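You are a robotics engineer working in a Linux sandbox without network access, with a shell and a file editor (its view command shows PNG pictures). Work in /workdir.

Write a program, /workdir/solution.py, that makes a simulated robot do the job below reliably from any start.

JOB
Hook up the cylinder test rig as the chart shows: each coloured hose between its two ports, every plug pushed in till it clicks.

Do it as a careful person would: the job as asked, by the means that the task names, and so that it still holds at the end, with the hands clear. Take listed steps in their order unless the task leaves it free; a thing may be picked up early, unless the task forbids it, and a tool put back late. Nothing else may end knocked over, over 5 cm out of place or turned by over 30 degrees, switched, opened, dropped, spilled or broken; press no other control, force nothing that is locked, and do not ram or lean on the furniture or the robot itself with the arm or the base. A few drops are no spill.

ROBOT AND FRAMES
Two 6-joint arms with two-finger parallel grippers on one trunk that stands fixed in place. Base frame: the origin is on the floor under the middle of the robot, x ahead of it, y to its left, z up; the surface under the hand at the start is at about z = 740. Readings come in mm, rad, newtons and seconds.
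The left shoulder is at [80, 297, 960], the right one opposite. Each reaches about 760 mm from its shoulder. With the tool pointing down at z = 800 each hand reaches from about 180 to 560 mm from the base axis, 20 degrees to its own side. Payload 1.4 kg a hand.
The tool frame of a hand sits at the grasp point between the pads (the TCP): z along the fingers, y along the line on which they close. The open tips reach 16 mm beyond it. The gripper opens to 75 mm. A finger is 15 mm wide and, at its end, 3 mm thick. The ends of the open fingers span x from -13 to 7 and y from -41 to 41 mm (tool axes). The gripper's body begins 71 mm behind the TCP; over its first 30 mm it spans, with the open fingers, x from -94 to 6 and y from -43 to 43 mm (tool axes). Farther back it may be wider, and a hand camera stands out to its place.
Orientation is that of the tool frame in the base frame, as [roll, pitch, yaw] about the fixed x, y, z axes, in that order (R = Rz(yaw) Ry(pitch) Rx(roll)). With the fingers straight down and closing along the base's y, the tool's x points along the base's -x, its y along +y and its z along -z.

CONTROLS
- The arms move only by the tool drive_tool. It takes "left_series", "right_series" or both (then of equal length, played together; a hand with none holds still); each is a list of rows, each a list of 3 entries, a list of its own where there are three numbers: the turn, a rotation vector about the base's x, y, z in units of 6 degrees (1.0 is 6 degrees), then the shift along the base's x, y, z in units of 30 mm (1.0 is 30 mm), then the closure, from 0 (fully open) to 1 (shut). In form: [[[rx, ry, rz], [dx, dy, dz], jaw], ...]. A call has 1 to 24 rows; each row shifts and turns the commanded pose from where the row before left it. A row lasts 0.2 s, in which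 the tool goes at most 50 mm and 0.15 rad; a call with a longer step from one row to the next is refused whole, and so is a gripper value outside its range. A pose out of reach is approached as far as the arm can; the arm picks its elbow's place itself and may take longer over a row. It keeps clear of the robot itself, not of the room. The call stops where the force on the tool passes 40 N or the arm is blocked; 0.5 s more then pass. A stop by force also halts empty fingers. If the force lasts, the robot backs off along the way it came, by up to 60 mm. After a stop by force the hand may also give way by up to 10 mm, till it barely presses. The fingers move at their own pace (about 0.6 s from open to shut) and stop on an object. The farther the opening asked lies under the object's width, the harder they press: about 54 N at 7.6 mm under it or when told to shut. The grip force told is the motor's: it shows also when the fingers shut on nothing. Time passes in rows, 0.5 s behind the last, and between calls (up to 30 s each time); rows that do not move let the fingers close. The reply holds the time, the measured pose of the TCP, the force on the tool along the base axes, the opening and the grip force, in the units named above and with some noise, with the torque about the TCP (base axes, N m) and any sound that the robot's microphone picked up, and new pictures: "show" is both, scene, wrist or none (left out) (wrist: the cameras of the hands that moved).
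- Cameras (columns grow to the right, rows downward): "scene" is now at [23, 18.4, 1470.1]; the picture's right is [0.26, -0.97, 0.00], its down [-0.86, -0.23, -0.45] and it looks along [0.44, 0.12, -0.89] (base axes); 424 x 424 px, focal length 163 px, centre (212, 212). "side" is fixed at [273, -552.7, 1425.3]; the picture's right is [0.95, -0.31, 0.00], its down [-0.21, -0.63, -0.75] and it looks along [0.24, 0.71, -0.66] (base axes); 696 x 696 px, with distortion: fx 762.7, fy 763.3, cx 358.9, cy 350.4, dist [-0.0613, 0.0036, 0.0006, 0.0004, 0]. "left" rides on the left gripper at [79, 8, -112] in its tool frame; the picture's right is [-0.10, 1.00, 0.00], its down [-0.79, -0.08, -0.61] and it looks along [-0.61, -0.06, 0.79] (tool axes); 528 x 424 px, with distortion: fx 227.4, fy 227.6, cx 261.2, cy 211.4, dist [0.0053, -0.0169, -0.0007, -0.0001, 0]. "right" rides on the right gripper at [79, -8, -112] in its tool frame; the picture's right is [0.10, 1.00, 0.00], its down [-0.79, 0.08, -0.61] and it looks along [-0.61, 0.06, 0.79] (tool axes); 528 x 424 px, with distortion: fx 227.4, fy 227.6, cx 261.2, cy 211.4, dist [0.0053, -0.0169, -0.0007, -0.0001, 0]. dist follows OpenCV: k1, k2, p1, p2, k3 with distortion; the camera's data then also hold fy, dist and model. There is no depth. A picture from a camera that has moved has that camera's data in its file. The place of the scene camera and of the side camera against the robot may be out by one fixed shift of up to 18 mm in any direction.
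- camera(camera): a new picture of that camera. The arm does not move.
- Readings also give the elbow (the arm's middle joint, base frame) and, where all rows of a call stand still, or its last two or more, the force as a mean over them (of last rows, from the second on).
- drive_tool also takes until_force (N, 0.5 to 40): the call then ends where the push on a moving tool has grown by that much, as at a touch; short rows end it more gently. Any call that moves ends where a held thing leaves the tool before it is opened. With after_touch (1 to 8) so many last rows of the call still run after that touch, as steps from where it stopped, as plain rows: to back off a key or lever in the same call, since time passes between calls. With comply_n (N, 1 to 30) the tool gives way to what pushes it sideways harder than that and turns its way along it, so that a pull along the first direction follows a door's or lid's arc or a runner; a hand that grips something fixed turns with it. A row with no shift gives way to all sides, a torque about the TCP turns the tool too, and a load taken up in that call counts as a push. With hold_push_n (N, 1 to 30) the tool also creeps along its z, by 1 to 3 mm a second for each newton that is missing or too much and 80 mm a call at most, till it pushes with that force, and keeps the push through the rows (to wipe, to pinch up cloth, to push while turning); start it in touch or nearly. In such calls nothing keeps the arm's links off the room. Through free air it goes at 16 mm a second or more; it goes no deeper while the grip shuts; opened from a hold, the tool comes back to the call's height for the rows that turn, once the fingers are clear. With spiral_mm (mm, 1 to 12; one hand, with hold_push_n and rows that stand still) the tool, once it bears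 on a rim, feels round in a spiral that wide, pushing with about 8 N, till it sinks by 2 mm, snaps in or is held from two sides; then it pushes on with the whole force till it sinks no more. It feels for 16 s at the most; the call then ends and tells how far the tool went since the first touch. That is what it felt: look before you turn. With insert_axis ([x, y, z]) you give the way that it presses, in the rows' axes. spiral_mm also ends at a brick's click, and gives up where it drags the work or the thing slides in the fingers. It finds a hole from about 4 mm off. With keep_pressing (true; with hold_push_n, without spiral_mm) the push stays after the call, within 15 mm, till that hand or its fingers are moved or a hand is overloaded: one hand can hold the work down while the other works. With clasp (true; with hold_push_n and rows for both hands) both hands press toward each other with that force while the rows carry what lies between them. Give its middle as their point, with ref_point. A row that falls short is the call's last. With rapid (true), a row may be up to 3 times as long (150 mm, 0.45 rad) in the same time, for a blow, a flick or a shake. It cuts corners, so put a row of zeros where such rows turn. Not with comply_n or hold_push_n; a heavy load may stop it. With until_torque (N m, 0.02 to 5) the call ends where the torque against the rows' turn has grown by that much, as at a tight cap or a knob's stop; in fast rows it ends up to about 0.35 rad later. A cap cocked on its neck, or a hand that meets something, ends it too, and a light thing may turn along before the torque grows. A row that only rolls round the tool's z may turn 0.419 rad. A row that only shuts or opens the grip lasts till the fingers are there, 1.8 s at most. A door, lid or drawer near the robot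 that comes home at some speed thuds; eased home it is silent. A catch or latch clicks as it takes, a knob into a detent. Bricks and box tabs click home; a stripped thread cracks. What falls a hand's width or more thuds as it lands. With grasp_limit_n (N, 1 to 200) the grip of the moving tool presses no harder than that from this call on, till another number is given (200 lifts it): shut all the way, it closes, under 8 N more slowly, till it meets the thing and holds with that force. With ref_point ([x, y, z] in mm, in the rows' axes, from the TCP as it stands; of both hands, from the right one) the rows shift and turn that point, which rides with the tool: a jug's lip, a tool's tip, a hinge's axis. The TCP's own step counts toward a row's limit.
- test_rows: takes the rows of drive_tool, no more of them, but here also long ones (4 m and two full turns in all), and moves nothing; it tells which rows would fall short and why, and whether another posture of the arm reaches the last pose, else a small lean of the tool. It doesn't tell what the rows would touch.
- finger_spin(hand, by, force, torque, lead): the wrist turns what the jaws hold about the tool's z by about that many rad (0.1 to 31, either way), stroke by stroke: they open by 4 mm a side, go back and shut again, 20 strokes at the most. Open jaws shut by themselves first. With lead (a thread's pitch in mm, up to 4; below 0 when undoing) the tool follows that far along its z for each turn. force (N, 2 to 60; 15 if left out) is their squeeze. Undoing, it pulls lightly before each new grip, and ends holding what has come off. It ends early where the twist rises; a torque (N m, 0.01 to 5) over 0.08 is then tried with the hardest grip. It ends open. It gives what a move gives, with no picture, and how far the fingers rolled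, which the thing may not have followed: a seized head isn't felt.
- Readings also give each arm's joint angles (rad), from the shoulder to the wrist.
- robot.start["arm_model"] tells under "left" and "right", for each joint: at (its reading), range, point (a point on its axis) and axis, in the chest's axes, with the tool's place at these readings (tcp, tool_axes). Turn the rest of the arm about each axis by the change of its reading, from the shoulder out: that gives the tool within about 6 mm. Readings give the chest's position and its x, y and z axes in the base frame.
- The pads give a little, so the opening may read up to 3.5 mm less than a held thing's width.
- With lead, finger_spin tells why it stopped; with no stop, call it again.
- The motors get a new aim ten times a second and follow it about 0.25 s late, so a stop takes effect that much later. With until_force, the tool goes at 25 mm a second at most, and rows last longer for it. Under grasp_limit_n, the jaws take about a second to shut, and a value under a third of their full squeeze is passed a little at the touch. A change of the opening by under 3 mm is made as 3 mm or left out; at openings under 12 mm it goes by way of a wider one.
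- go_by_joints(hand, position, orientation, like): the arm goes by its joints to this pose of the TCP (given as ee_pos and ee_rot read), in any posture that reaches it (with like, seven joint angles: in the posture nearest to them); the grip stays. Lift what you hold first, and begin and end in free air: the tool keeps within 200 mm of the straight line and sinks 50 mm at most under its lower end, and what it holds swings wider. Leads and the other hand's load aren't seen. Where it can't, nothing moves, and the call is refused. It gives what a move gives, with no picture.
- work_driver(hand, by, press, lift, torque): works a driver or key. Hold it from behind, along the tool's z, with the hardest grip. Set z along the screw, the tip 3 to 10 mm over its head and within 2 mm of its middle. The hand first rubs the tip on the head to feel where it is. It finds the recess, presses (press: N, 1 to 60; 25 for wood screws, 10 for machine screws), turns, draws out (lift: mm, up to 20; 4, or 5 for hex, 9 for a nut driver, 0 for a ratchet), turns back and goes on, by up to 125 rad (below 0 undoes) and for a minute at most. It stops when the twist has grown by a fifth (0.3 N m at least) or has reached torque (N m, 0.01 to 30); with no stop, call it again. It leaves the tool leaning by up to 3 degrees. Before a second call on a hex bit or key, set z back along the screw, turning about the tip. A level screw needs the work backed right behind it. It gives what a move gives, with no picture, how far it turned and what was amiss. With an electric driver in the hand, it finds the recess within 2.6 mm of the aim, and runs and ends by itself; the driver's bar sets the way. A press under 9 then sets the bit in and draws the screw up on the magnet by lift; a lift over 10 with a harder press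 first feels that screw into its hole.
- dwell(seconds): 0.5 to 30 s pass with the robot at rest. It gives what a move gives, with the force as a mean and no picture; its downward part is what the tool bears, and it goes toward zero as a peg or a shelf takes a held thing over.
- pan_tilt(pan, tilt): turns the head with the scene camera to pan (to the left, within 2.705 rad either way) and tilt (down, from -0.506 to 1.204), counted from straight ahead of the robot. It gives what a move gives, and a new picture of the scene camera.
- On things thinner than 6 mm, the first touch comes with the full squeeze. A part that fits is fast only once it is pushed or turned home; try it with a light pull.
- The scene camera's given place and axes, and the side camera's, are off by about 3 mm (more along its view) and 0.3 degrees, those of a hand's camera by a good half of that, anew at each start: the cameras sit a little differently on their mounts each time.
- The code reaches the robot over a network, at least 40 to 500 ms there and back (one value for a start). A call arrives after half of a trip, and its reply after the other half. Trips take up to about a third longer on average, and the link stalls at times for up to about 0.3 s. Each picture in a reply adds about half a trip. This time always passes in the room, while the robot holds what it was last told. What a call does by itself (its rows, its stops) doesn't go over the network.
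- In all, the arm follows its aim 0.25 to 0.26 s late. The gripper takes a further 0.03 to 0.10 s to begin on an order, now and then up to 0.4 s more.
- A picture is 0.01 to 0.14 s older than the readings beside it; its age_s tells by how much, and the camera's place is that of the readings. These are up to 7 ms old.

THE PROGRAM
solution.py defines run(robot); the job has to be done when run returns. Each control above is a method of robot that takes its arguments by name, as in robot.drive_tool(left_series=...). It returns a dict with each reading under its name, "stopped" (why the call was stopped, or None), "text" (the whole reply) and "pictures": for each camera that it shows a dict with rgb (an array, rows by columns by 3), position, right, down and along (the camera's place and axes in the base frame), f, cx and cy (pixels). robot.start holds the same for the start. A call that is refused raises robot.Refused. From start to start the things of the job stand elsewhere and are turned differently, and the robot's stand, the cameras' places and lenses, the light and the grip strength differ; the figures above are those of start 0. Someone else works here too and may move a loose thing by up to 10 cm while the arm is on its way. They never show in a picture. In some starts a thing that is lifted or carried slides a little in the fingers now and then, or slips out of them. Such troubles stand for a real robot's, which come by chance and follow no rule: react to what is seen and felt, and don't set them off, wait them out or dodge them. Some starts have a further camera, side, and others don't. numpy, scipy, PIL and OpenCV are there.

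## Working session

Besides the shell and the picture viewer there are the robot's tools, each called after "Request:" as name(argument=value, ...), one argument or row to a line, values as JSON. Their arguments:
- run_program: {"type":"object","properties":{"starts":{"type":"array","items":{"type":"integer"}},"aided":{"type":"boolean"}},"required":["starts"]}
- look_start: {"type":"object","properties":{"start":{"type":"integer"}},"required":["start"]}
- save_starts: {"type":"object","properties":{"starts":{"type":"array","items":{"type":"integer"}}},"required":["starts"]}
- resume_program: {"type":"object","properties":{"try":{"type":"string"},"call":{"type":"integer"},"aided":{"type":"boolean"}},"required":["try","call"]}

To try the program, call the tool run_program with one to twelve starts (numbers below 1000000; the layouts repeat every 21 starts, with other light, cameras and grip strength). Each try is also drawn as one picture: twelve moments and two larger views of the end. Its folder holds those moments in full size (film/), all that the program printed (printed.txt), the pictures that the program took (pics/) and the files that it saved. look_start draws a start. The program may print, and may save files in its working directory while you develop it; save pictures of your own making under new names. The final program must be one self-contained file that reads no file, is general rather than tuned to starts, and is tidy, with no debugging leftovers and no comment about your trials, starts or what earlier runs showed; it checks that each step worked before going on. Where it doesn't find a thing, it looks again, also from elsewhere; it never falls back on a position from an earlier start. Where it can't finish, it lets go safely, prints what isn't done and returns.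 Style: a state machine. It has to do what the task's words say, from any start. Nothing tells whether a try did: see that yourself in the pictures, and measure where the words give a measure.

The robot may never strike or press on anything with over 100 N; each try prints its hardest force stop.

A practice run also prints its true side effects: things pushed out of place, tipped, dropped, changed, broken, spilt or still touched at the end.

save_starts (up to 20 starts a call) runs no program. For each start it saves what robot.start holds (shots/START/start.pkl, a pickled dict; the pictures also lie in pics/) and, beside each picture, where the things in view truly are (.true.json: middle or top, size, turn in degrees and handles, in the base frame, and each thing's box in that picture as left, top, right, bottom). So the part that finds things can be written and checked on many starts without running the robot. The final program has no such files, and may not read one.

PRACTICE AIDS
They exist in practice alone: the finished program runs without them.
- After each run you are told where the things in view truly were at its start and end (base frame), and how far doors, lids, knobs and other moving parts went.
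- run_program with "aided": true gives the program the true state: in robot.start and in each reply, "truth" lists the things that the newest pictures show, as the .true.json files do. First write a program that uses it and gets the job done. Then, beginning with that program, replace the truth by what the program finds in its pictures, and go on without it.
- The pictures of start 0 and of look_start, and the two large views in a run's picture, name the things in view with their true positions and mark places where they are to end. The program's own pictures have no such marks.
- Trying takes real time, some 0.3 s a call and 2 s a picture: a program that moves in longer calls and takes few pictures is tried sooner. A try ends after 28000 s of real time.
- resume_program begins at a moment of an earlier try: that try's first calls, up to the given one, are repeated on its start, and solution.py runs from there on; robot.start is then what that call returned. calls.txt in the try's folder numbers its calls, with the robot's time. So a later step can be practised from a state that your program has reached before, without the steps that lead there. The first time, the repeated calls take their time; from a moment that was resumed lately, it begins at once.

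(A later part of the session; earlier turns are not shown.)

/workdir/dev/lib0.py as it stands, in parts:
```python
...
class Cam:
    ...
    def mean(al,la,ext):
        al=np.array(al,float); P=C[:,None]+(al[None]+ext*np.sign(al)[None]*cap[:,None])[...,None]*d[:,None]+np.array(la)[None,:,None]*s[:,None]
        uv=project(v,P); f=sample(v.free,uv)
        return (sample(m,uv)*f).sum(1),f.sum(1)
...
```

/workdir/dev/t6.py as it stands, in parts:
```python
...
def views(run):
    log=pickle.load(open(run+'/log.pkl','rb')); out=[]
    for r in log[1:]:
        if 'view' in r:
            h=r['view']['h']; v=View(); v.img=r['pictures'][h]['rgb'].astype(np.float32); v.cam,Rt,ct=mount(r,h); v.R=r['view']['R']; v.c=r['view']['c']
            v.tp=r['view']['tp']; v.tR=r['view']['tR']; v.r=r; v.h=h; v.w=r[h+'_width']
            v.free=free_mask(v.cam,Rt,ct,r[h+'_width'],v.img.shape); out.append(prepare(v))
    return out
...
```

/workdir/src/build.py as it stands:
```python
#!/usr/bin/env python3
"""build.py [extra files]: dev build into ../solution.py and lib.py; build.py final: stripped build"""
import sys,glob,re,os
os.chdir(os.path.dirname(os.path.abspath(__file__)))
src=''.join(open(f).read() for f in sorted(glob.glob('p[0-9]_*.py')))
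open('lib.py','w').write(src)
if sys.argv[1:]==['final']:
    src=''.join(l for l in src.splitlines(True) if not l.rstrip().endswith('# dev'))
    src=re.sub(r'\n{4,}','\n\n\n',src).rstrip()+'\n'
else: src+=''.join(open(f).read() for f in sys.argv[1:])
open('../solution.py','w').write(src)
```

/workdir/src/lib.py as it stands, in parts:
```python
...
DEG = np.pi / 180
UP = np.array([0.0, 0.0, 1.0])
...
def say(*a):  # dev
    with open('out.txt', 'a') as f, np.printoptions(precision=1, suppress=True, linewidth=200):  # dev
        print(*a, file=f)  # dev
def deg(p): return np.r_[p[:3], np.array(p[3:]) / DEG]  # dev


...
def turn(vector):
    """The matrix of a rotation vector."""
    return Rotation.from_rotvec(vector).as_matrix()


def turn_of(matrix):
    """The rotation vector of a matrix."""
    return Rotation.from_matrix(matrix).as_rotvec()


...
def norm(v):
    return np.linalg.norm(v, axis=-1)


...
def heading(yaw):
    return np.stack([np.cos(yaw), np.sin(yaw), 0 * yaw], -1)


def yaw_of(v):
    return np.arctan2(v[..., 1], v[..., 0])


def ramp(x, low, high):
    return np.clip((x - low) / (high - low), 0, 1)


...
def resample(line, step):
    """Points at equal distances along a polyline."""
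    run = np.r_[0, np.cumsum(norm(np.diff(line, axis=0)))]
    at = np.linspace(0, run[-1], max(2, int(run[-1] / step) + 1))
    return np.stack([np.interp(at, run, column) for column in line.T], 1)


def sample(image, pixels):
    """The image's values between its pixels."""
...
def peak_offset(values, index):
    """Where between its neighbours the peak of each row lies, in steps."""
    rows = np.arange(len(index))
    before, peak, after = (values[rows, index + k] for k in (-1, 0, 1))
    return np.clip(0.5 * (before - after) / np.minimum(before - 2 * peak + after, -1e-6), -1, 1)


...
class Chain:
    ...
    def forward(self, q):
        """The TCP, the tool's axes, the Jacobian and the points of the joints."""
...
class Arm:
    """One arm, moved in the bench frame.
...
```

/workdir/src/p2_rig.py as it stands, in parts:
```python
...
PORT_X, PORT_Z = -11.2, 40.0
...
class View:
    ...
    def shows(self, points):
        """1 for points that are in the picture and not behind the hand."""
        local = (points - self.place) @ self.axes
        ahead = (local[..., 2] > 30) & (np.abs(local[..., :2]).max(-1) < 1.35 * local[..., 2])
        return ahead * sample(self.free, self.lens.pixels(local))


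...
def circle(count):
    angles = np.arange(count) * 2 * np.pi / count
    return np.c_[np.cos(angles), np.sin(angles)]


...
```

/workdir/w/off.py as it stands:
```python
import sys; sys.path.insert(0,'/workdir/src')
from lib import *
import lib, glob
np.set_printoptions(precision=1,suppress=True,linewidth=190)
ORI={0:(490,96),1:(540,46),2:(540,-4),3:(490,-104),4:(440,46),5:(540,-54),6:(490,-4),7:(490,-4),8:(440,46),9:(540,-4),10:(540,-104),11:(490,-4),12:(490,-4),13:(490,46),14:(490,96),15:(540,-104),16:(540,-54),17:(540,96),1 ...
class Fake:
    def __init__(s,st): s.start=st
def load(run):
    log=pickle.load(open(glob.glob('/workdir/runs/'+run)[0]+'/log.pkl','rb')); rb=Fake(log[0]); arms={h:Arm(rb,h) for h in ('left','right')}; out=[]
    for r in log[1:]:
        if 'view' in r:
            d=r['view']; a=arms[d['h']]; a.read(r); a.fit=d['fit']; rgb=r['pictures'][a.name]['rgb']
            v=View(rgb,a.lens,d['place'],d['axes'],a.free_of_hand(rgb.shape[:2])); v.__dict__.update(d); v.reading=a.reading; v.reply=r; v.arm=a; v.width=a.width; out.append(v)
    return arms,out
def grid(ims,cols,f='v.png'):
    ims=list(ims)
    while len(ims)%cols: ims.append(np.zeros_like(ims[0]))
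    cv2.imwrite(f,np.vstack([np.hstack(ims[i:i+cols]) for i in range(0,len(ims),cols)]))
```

```bash
cd /workdir/w && cat > c2.py <<'E'
from off import *
D=pickle.load(open('cal.pkl','rb'))
SC=np.diag(np.r_[[0.8]*3,[0.2*DEG]*3]**2)
def model(x,ch,m,ma,rd):
    q,p,R=rd; p0,R0,J,pts=ch.forward(q)
    # gravity torque proxy
    g=np.array([0,0,-1.]); tau=J[:3].T@g
    sag=np.zeros(6); sag[1:]=x[19:24]*tau[1:]/np.array([400,300,100,100,100])
    p1,R1,_,_=ch.forward(q+x[:6]+sag)
    back=turn(-x[9]*UP-np.r_[x[24:26],0]); T=back@R1@R0.T@R; tp=back@(p+p1-p0-x[6:9])
    return tp+T@(m+x[10:13]), T@turn(x[13:16])@ma
def fit(d,sp,use):
    n,h,ch,m,ma,o,S=d; x0=np.zeros(26); x0[6:9]=o; x=x0.copy()
    def res(x,i):
        rd,pl,ax,told=S[i]; c,A=model(x,ch,m,ma,rd); return np.r_[c-pl,turn_of(A@ax.T)]
    W=[np.linalg.inv(np.linalg.inv(s[3]/4+1e-6*np.eye(6))+SC) for s in S]
    act=np.nonzero(sp>0)[0]
    for it in range(3):
        N=np.diag(sp[act]**-2.); b=N@(x-x0)[act]
        for i in use:
            r=res(x,i); J=np.stack([(res(x+1e-4*np.eye(26)[k],i)-r)/1e-4 for k in act],1); N=N+J.T@W[i]@J; b=b+J.T@W[i]@r
        x[act]-=np.linalg.solve(N,b)
    R=np.array([res(x,i) for i in range(len(S))])
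    # error at tcp
    E=np.array([r[:3]+np.cross(r[3:],-S[i][2]@ma.T@m) for i,r in enumerate(R)])
    return x,R,E,sum(r@w@r for r,w in zip(R,W))/len(S)
base=np.r_[Arm.SPREAD,np.zeros(10)]
def var(**k):
    s=base.copy()
    for a,b in k.items(): s[int(a[1:].split('_')[0]):int(a.split('_')[1])]=b
    return s
if __name__=='__main__':
  for name,sp in [('base',base),('j23 2deg',var(i1_3=2*DEG)),('sag',var(i19_24=1*DEG)),('tilt',var(i24_26=0.5*DEG)),('mount',var(i10_13=5,i13_16=1*DEG))]:
    out=[fit(d,sp,range(len(d[6]))) for d in D]; E=np.vstack([o[2] for o in out]); R=np.vstack([o[1] for o in out]); X=np.array([o[0] for o in out])
    with np.printoptions(precision=2):
        print(name,'chi2 %.2f'%np.mean([o[3] for o in out]),'tcp rms',E.std(0),'rot',R[:,3:].std(0)/DEG); print('   mean',X[:,:6].mean(0)/DEG,X[:,10:13].mean(0),X[:,13:16].mean(0)/DEG,X[:,19:26].mean(0)/DEG); print('   sd  ',X[:,:6].std(0)/DEG,X[:,10:13].std(0),X[:,13:16].std(0)/DEG,X[:,19:26].std(0)/DEG, X[:,9].std()/DEG)
        if name=='base':
            for d,x in zip(D,X):
                ch=d[2]; print(d[0],d[1],'shift',d[5]-x[6:9],'pred',-(ch.forward(ch.home+x[:6])[0]-ch.forward(ch.home)[0])*-1, 'home',ch.tcp)
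E
python3 c2.py
```

```text
base chi2 2.34 tcp rms [0.74 0.67 0.75] rot [0.14 0.23 0.18]
   mean [-0.01  0.5   0.4   0.4  -0.37  0.57] [-0.47  0.68 -2.62] [-0.04 -0.01 -0.01] [0. 0. 0. 0. 0. 0. 0.]
   sd   [0.01 0.28 0.3  1.57 1.39 2.49] [1.45 1.25 1.65] [0.06 0.09 0.01] [0. 0. 0. 0. 0. 0. 0.] 0.48190108340050464
0 left shift [24.94  4.6  -0.26] pred [-16.49  -2.21  -1.6 ] home [ 298.7  262.5 1033.5]
0 right shift [ 8.09 -3.29  0.21] pred [-2.18 -0.58 -4.34] home [ 272.7   -5.8 1005.4]
2 left shift [2.22 0.23 0.08] pred [ 1.68 -0.9  -3.22] home [ 312.8  121.9 1004.9]
2 right shift [14.    0.61 -0.06] pred [-8.07 -7.23 -2.9 ] home [ 307.2 -131.5 1005.1]
3 left shift [11.65 -0.12 -0.23] pred [-4.59  5.94 -2.68] home [ 270.4   49.1 1005.3]
3 right shift [4.11 6.55 0.17] pred [-0.8  -7.35 -2.8 ] home [ 334.5 -282.9 1005.3]
4 left shift [ 3.64 -2.88  0.04] pred [ 0.48  2.46 -3.95] home [ 318.4  233.8 1004.9]
4 right shift [11.52 -4.83 -0.14] pred [-4.78 -0.13 -3.24] home [ 268.3  -50.1 1005.4]
5 left shift [3.99 3.04 0.43] pred [-0.43 -1.89 -3.91] home [ 259.3   90.3 1005.2]
5 right shift [-1.4  -4.3   0.41] pred [ 4.1  6.2 -3.6] home [ 252.4 -104.  1032.1]
7 left shift [-0.83  0.36  0.43] pred [ 5.42 -0.82 -4.78] home [ 311.5  121.6 1005.5]
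7 right shift [18.48 -2.61 -0.11] pred [-10.73  -7.37  -2.72] home [ 257.   -95.6 1005.3]
8 left shift [16.11  8.08 -0.11] pred [-9.19 -5.8  -1.8 ] home [ 275.7  189.5 1028.6]
8 right shift [ 5.83 -2.86 -0.06] pred [-1.17 -1.43 -4.77] home [ 269.4  -52.6 1005.3]
9 left shift [-5.3  -0.79  0.28] pred [ 7.93 -3.4  -4.19] home [ 290.2  167.5 1004.9]
9 right shift [ 3.65 -2.78 -0.06] pred [ 0.73  1.51 -2.61] home [ 261.6  -82.5 1005.1]
10 left shift [12.44 12.79  0.07] pred [-6.93 -6.62 -3.39] home [ 272.5   29.2 1005.6]
10 right shift [8.76 5.63 0.04] pred [-3.8  -9.06 -3.05] home [ 291.7 -162.  1005.2]
16 left shift [20.49  8.04 -0.48] pred [-13.7    0.69  -1.1 ] home [ 308.4  128.1 1005.6]
16 right shift [ -0.58 -10.83   0.28] pred [ 3.83 10.29 -3.83] home [ 295.6 -158.4 1004.9]
17 left shift [ 7.36  4.62 -0.13] pred [-2.83 -4.22 -2.29] home [ 325.   226.7 1004.9]
17 right shift [ 9.77 -4.09  0.45] pred [-1.6  -2.13 -5.93] home [ 267.7  -56.5 1005.3]
j23 2deg chi2 2.33 tcp rms [0.73 0.67 0.75] rot [0.14 0.23 0.18]
   mean [-0.01  0.5   0.42  0.38 -0.37  0.57] [-0.49  0.68 -2.67] [-0.04 -0.01 -0.01] [0. 0. 0. 0. 0. 0. 0.]
   sd   [0.01 0.32 0.36 1.57 1.39 2.49] [1.45 1.24 1.65] [0.06 0.09 0.01] [0. 0. 0. 0. 0. 0. 0.] 0.4830312265452065
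sag chi2 1.65 tcp rms [0.67 0.62 0.67] rot [0.12 0.19 0.17]
   mean [-0.   -0.05  0.25  0.56 -0.32  0.63] [-0.39  0.68 -1.37] [-0.04 -0.03 -0.01] [ 0.49 -0.01  0.27  0.19 -0.02  0.    0.  ]
   sd   [0.01 0.23 0.28 1.54 1.38 2.49] [1.43 1.26 1.57] [0.06 0.08 0.01] [0.15 0.15 0.08 0.1  0.16 0.   0.  ] 0.46110776793888286
tilt chi2 2.12 tcp rms [0.76 0.62 0.72] rot [0.13 0.22 0.18]
   mean [-0.    0.41  0.46  0.44 -0.53  0.67] [-0.41  0.67 -2.44] [-0.04  0.   -0.01] [ 0.    0.    0.    0.    0.   -0.    0.16]
   sd   [0.01 0.26 0.3  1.62 1.41 2.47] [1.43 1.21 1.48] [0.06 0.08 0.01] [0.   0.   0.   0.   0.   0.23 0.13] 0.46123943392760625
mount chi2 2.29 tcp rms [0.71 0.68 0.75] rot [0.14 0.23 0.18]
   mean [-0.01  0.52  0.39  0.39 -0.37  0.59] [-0.6   0.52 -2.88] [-0.07 -0.01 -0.08] [0. 0. 0. 0. 0. 0. 0.]
   sd   [0.01 0.29 0.3  1.57 1.4  2.37] [1.49 1.26 1.8 ] [0.11 0.13 0.14] [0. 0. 0. 0. 0. 0. 0.] 0.4781203237376353
```

```bash
cd /workdir/src && cat > p3_hoses.py <<'E'


# ---------------------------------------------------------------- hoses and plugs in the pictures

HOSE_RADIUS, SLEEVE_RADIUS, SLEEVE_HALF, TIP = 3.0, 7.5, 11.0, 25.0    # TIP: from the middle of the sleeve
SEATED_X = PORT_X - SLEEVE_HALF
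TAPE_Y = (320.0, -308.0)    # the yellow lines that bound the work place
CELL = 2.0
TABLE = np.stack(np.meshgrid(np.arange(-370, -5, CELL), np.arange(-430, 430, CELL), [4.0], indexing='ij'), -1)[:, :, 0]


def colour_maps(rgb):
    """For each hose colour, how much each pixel looks like it; the wood of the table sets the white balance."""
    level = np.log(cv2.GaussianBlur(rgb, (0, 0), 0.6) + 4)
    rg, gb = level[..., 0] - level[..., 1], level[..., 1] - level[..., 2]
    wood = (rg > 0.03) & (rg < 0.4) & (gb > 0.2) & (gb < 0.6) & (rgb[..., 0] > 80)
    if wood.sum() > 5000:
        rg = rg + np.float32(np.clip(0.23 - np.median(rg[wood]), -0.1, 0.2))
        gb = gb + np.float32(np.clip(0.40 - np.median(gb[wood]), -0.15, 0.15))
    lit = ramp(rgb.max(2), 12, 24)
    return {'red': lit * ramp(rg, 0.5, 0.8) * ramp(gb, 0.9, 0.7),
            'yellow': lit * ramp(rg, -0.1, 0.0) * ramp(gb, 0.58, 0.85) * ramp(rg - 0.12 * gb, 0.27, 0.19),
            'green': lit * ramp(rg, 0.05, -0.3) * ramp(gb, 0.22, 0.35),
            'blue': lit * ramp(gb, 0.1, -0.2) * ramp(gb - 0.7 * rg, -0.07, -0.15)}


def top_view(views):
    """The colour maps of the table as from above, each place taken mostly from the view that shows it best."""
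    maps, total = dict.fromkeys(views[0].colours, 0), 1e-9
    for view in views:
        weight, pixels = view.shows(TABLE) * (300 / norm(TABLE - view.place)) ** 12, view.pixels(TABLE)
        maps = {colour: maps[colour] + weight * sample(view.colours[colour], pixels) for colour in maps}
        total = total + weight
    maps = {colour: maps[colour] / total for colour in maps}
    maps['yellow'] *= np.abs(TABLE[..., 1:2] - TAPE_Y).min(-1) > 13
    return maps


def trace(colour_map):
    """The longest line of colour in a top view, bridging short gaps, or None."""
    colour = cv2.GaussianBlur(colour_map, (0, 0), 1.0)
    cost = (1 + 0.3 * ramp(colour, 1.0, 0.4) + 6 * ramp(colour, 0.3, 0.1)).ravel()
    cells, places = np.arange(colour.size).reshape(colour.shape), TABLE.reshape(-1, 3)
    inner = cells[2:-2, 2:-2].ravel()
    steps = [a * cells.shape[1] + b for a, b in ((0, 1), (1, 0), (1, 1), (1, -1), (1, 2), (2, 1), (1, -2), (2, -1))]
    starts, ends = np.tile(inner, len(steps)), np.concatenate([inner + step for step in steps])
    graph = coo_matrix((norm(places[starts] - places[ends]) * (cost[starts] + cost[ends]) / 2, (starts, ends)),
                       (colour.size, colour.size)).tocsr()
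    end = ((colour > 0.3) * cv2.GaussianBlur(np.minimum(colour, 0.5), (0, 0), 20)).argmax()
    for _ in range(2):
        way, previous = dijkstra(graph, directed=False, indices=end, return_predecessors=True)
        end = (5 * norm(places - places[end]) - way).argmax()
    path = [end]
    while previous[path[-1]] >= 0:
        path.append(previous[path[-1]])
    return resample(places[path], 3.0) if len(path) > 15 else None


def spot_on(line, index, reach=4):
    """The point of a line with its direction there: x, y, z, yaw, tilt."""
    near = line[max(index - reach, 0):index + reach + 1]
    return np.r_[near.mean(0)[:2], HOSE_RADIUS, yaw_of(near[-1] - near[0]), 0]


def plug_at_end(line):
    """The middle of the sleeve at the last end of a line, and the way its plug points."""
    yaw = yaw_of(line[-8:].mean(0) - line[-18:-10].mean(0))
    return np.r_[(line[-8:].mean(0) - 2 * heading(yaw))[:2], SLEEVE_RADIUS, yaw, 0]


def find_hose(view, colour, spot):
    """The place of the hose beside this spot, or None."""
    shifts, turns = (a.ravel() for a in np.meshgrid(np.arange(-20, 20.1, 0.5), np.arange(-32, 33, 4) * DEG))
    middles, yaws = spot[:3] + shifts[:, None] * heading(spot[3] + np.pi / 2), spot[3] + turns
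    points = (middles[:, None, None] + np.arange(-15, 16, 3)[:, None, None] * heading(yaws)[:, None, None]
              + np.arange(-4, 4.1)[:, None] * heading(yaws + np.pi / 2)[:, None, None])
    scores = sample(view.colours[colour], view.pixels(points)).mean(1) @ [0.4, 0.7, 0.9, 1, 1, 1, 0.9, 0.7, 0.4] / 7
    best = (scores - (shifts / 60) ** 2).argmax()
    return np.r_[middles[best], yaws[best], 0] if scores[best] > 0.35 else None


def plug_axes(plug):
    return Rotation.from_euler('ZY', [plug[3], -plug[4]]).as_matrix()


def plug_scores(view, colour, middles, yaws):
    """How well level plugs at these places, pointing these ways, explain the picture."""
    ahead, sight = heading(yaws), middles - view.place
    aside, facing = np.cross(ahead, sight), np.abs((ahead * sight).sum(1))
    cap, aside = SLEEVE_RADIUS * facing / norm(aside), aside / norm(aside)[:, None]

    def share(along, across, past_cap, prior=0.0):
        along = np.array(along) + past_cap * np.sign(along) * cap[:, None]
        pixels = view.pixels(middles[:, None] + along[..., None] * ahead[:, None]
                             + np.array(across)[:, None] * aside[:, None])
        free = sample(view.free, pixels)
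        return ((sample(view.colours[colour], pixels) * free).sum(1) + prior) / (free.sum(1) + 0.5 + prior)

    return (0.8 * share([-8, -8, -8, 0, 0, 0, 8, 8, 8], [-5, 0, 5] * 3, 0) + 0.2 * share([-8, 8], [0, 0], 0.7)
            - 0.7 * share([-9, 0, 9] * 2, [-10.5] * 3 + [10.5] * 3, 0)
            - 0.5 * share([15, 15, 15, 21, 27], [-5, 0, 5, 0, 0], 1, 0.3)
            - 0.5 * share([-15, -15, -22, -22], [-7, 7, -7.5, 7.5], 0.7)
            + 0.4 * share([-26, -31, -36, -42], [0] * 4, 0, 0.3))


def find_plug(view, colour, plug):
    """The plug that lies on the table near this one, or None."""
    for reach, swing, count in ((27, 40 * DEG, 19), (3, 10 * DEG, 5)):
        shifts = np.linspace(-reach, reach, count)
        tried = plug[:4] + np.stack(np.meshgrid(shifts, shifts, 0, np.linspace(-swing, swing, 9)), -1).reshape(-1, 4)
        scores = plug_scores(view, colour, tried[:, :3], tried[:, 3])
        plug = np.r_[tried[scores.argmax()], 0]
    plug, quality = fit_plug(view, colour, plug, np.diag(np.array([8, 8, 1.0, 0.2, 0.03]) ** -2))
    say('   plug', colour, deg(plug), 'score %.2f quality %.2f' % (scores.max(), quality))  # dev
    return plug if scores.max() > 0.6 and quality > 0.3 else None


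def sleeve_outline(view, plug, count=64):
    """Points on the outline of a sleeve in the plug's own frame, their pixels and the outward normals there."""
    rims = np.vstack([np.c_[np.full(36, end), SLEEVE_RADIUS * circle(36)] for end in (-SLEEVE_HALF, SLEEVE_HALF)])
    pixels = view.pixels(plug[:3] + rims @ plug_axes(plug).T)
    hull = cv2.convexHull(pixels.astype(np.float32), returnPoints=False).ravel()
    ring = np.c_[rims, pixels][np.r_[hull, hull[0]]]
    run = np.r_[0, np.cumsum(norm(np.diff(ring[:, 3:], axis=0)))]
    before, at, after = (np.stack([np.interp(((np.arange(count) + 0.5) * run[-1] / count + shift) % run[-1], run, column)
                                   for column in ring.T], 1) for shift in (-0.5, 0, 0.5))
    normals = (after - before)[:, [4, 3]] * [1, -1]
    normals *= np.sign(((at[:, 3:] - at[:, 3:].mean(0)) * normals).sum()) / norm(normals)[:, None]
    return at[:, :3], at[:, 3:], normals


def find_sleeve_edges(view, colour, plug, reach):
    """Outline points of a sleeve, the pixels at which its colour ends, and the normals there."""
    points, pixels, normals = sleeve_outline(view, plug)
    steps = np.arange(-reach - 2, reach + 2.01, 0.5)
    across = pixels[:, None] + steps[:, None] * normals[:, None]
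    profile, coloured = sample(view.soft, across), sample(view.colours[colour], across)
    contrast, fall, steps = norm(profile[:, 6:-2] - profile[:, 2:-6]), coloured[:, :-8] - coloured[:, 8:], steps[4:-4]
    best, rows = (contrast * np.clip(fall, 0, 0.6) * np.exp(-0.5 * (steps / reach) ** 2)).argmax(1), np.arange(len(points))
    for _ in range(2):
        best = np.clip(best, 1, len(steps) - 2)
        best = best + np.argmax([contrast[rows, best + k] for k in (-1, 0, 1)], 0) - 1
    best = np.clip(best, 1, len(steps) - 2)
    found = pixels + (steps[best] + 0.5 * peak_offset(contrast, best))[:, None] * normals
    good = (fall[rows, best] > 0.35) & (contrast[rows, best] > 0.1)
    return points[good], found[good], normals[good]


def fit_plug(view, colour, guess, certainty, reaches=(4, 3, 2, 2)):
    """Moves a plug till its sleeve fits the picture; also gives the share of its outline that does."""
    plug = guess.copy()
    for reach in reaches:
        points, pixels, normals = find_sleeve_edges(view, colour, plug, reach)

        def misses(tried):
            return ((view.pixels(tried[:3] + points @ plug_axes(tried).T) - pixels) * normals).sum(1)

        for _ in range(3):
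            miss = misses(plug)
            slope = np.stack([(misses(plug + step) - miss) / 0.01 for step in 0.01 * np.eye(5)], 1)
            weights = 1 / (1 + (miss / (0.4 * reach)) ** 2) ** 2
            plug = plug - np.linalg.solve(slope.T @ (slope * weights[:, None]) + certainty,
                                          slope.T @ (weights * miss) + certainty @ (plug - guess))
    return plug, weights.sum() / 64
E
./build.py; cd ../w; cat > s1.py <<'E'
from off import *
import time
BGR={'red':(0,0,255),'yellow':(0,255,255),'green':(0,255,0),'blue':(255,128,0)}
def draw(V,lines=None,k=1.5):
    maps=top_view(V); im=0; tot=1e-9
    for v in V:
        w=v.shows(TABLE)*(300/norm(TABLE-v.place))**12; im=im+w[...,None]*sample(v.rgb,v.pixels(TABLE)); tot=tot+w
    im=(im/tot[...,None])[...,::-1]*0.8
    im=cv2.resize(np.clip(im,0,255).astype(np.uint8),None,fx=k,fy=k); L={}
    px=lambda p:(((p[...,:2]-TABLE[0,0,:2])/CELL+.5)*k)[...,::-1].astype(np.int32)
    for c in maps:
        l=trace(maps[c]); L[c]=l
        if l is not None:
            cv2.polylines(im,[px(l)],False,(255,255,255),1)
            for e in (l,l[::-1]):
                p=plug_at_end(e); cv2.circle(im,tuple(map(int,px(p[:3]))),9,BGR[c],1); cv2.line(im,tuple(map(int,px(p[:3]))),tuple(map(int,px(p[:3]+30*heading(p[3])))),BGR[c],1)
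    return im[::-1,::-1].copy(),L
if __name__=='__main__':
    ims=[]
    for n in (2,3,4,5,7,8,9,10,16):
        arms,V=load('016_start%d'%n); V=[v for v in V if v.tcp[2]>175]; t=time.time(); im,L=draw(V); ims.append(im)
        print(n,len(V),'%.1fs'%(time.time()-t),' '.join('%s%d %s'%(c[0],len(l)*3,' '.join(str((plug_at_end(e)[:2]+2*heading(plug_at_end(e)[3])[:2]+ORI[n]).round().astype(int)) for e in (l,l[::-1]))) for c,l in L.items() if l is not None))
    grid(ims,3)
E
python3 s1.py
```

```text
2 4 0.6s r357 [417 309] [527  -1] y351 [500 225] [516 -97] g348 [344  29] [ 381 -286] b486 [432 195] [ 527 -246]
3 4 0.6s r354 [242 156] [ 349 -150] y357 [331 -37] [ 458 -338] g351 [219 -36] [ 295 -346] b483 [ 358 -366] [465  70]
4 4 0.6s r351 [273 232] [201 -80] y351 [410 -61] [416 261] g345 [258  97] [ 279 -218] b486 [ 317 -158] [378 290]
5 4 0.6s r351 [362 177] [ 416 -138] y357 [469 148] [ 514 -176] g348 [440  14] [ 476 -301] b480 [ 354 -331] [447 104]
7 4 0.6s r348 [480 204] [ 480 -114] y357 [ 336 -222] [428  92] g354 [285 170] [ 230 -146] b486 [380 160] [ 303 -284]
8 4 0.6s r351 [194 -48] [273 262] y357 [356   2] [412 322] g354 [ 168 -127] [210 190] b486 [305 336] [ 413 -102]
9 4 0.7s r348 [361 196] [ 395 -122] y357 [ 448 -106] [474 219] g348 [284 172] [ 320 -145] b486 [408 164] [ 516 -272]
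10 3 0.5s r360 [ 360 -124] [440 194] y363 [479   6] [ 484 -329] g348 [306  59] [ 274 -255] b489 [ 380 -298] [515 135]
16 4 0.6s r357 [459 287] [373 -26] y354 [ 474 -173] [486 153] g354 [328  64] [ 268 -252] b483 [380 224] [ 441 -222]
```

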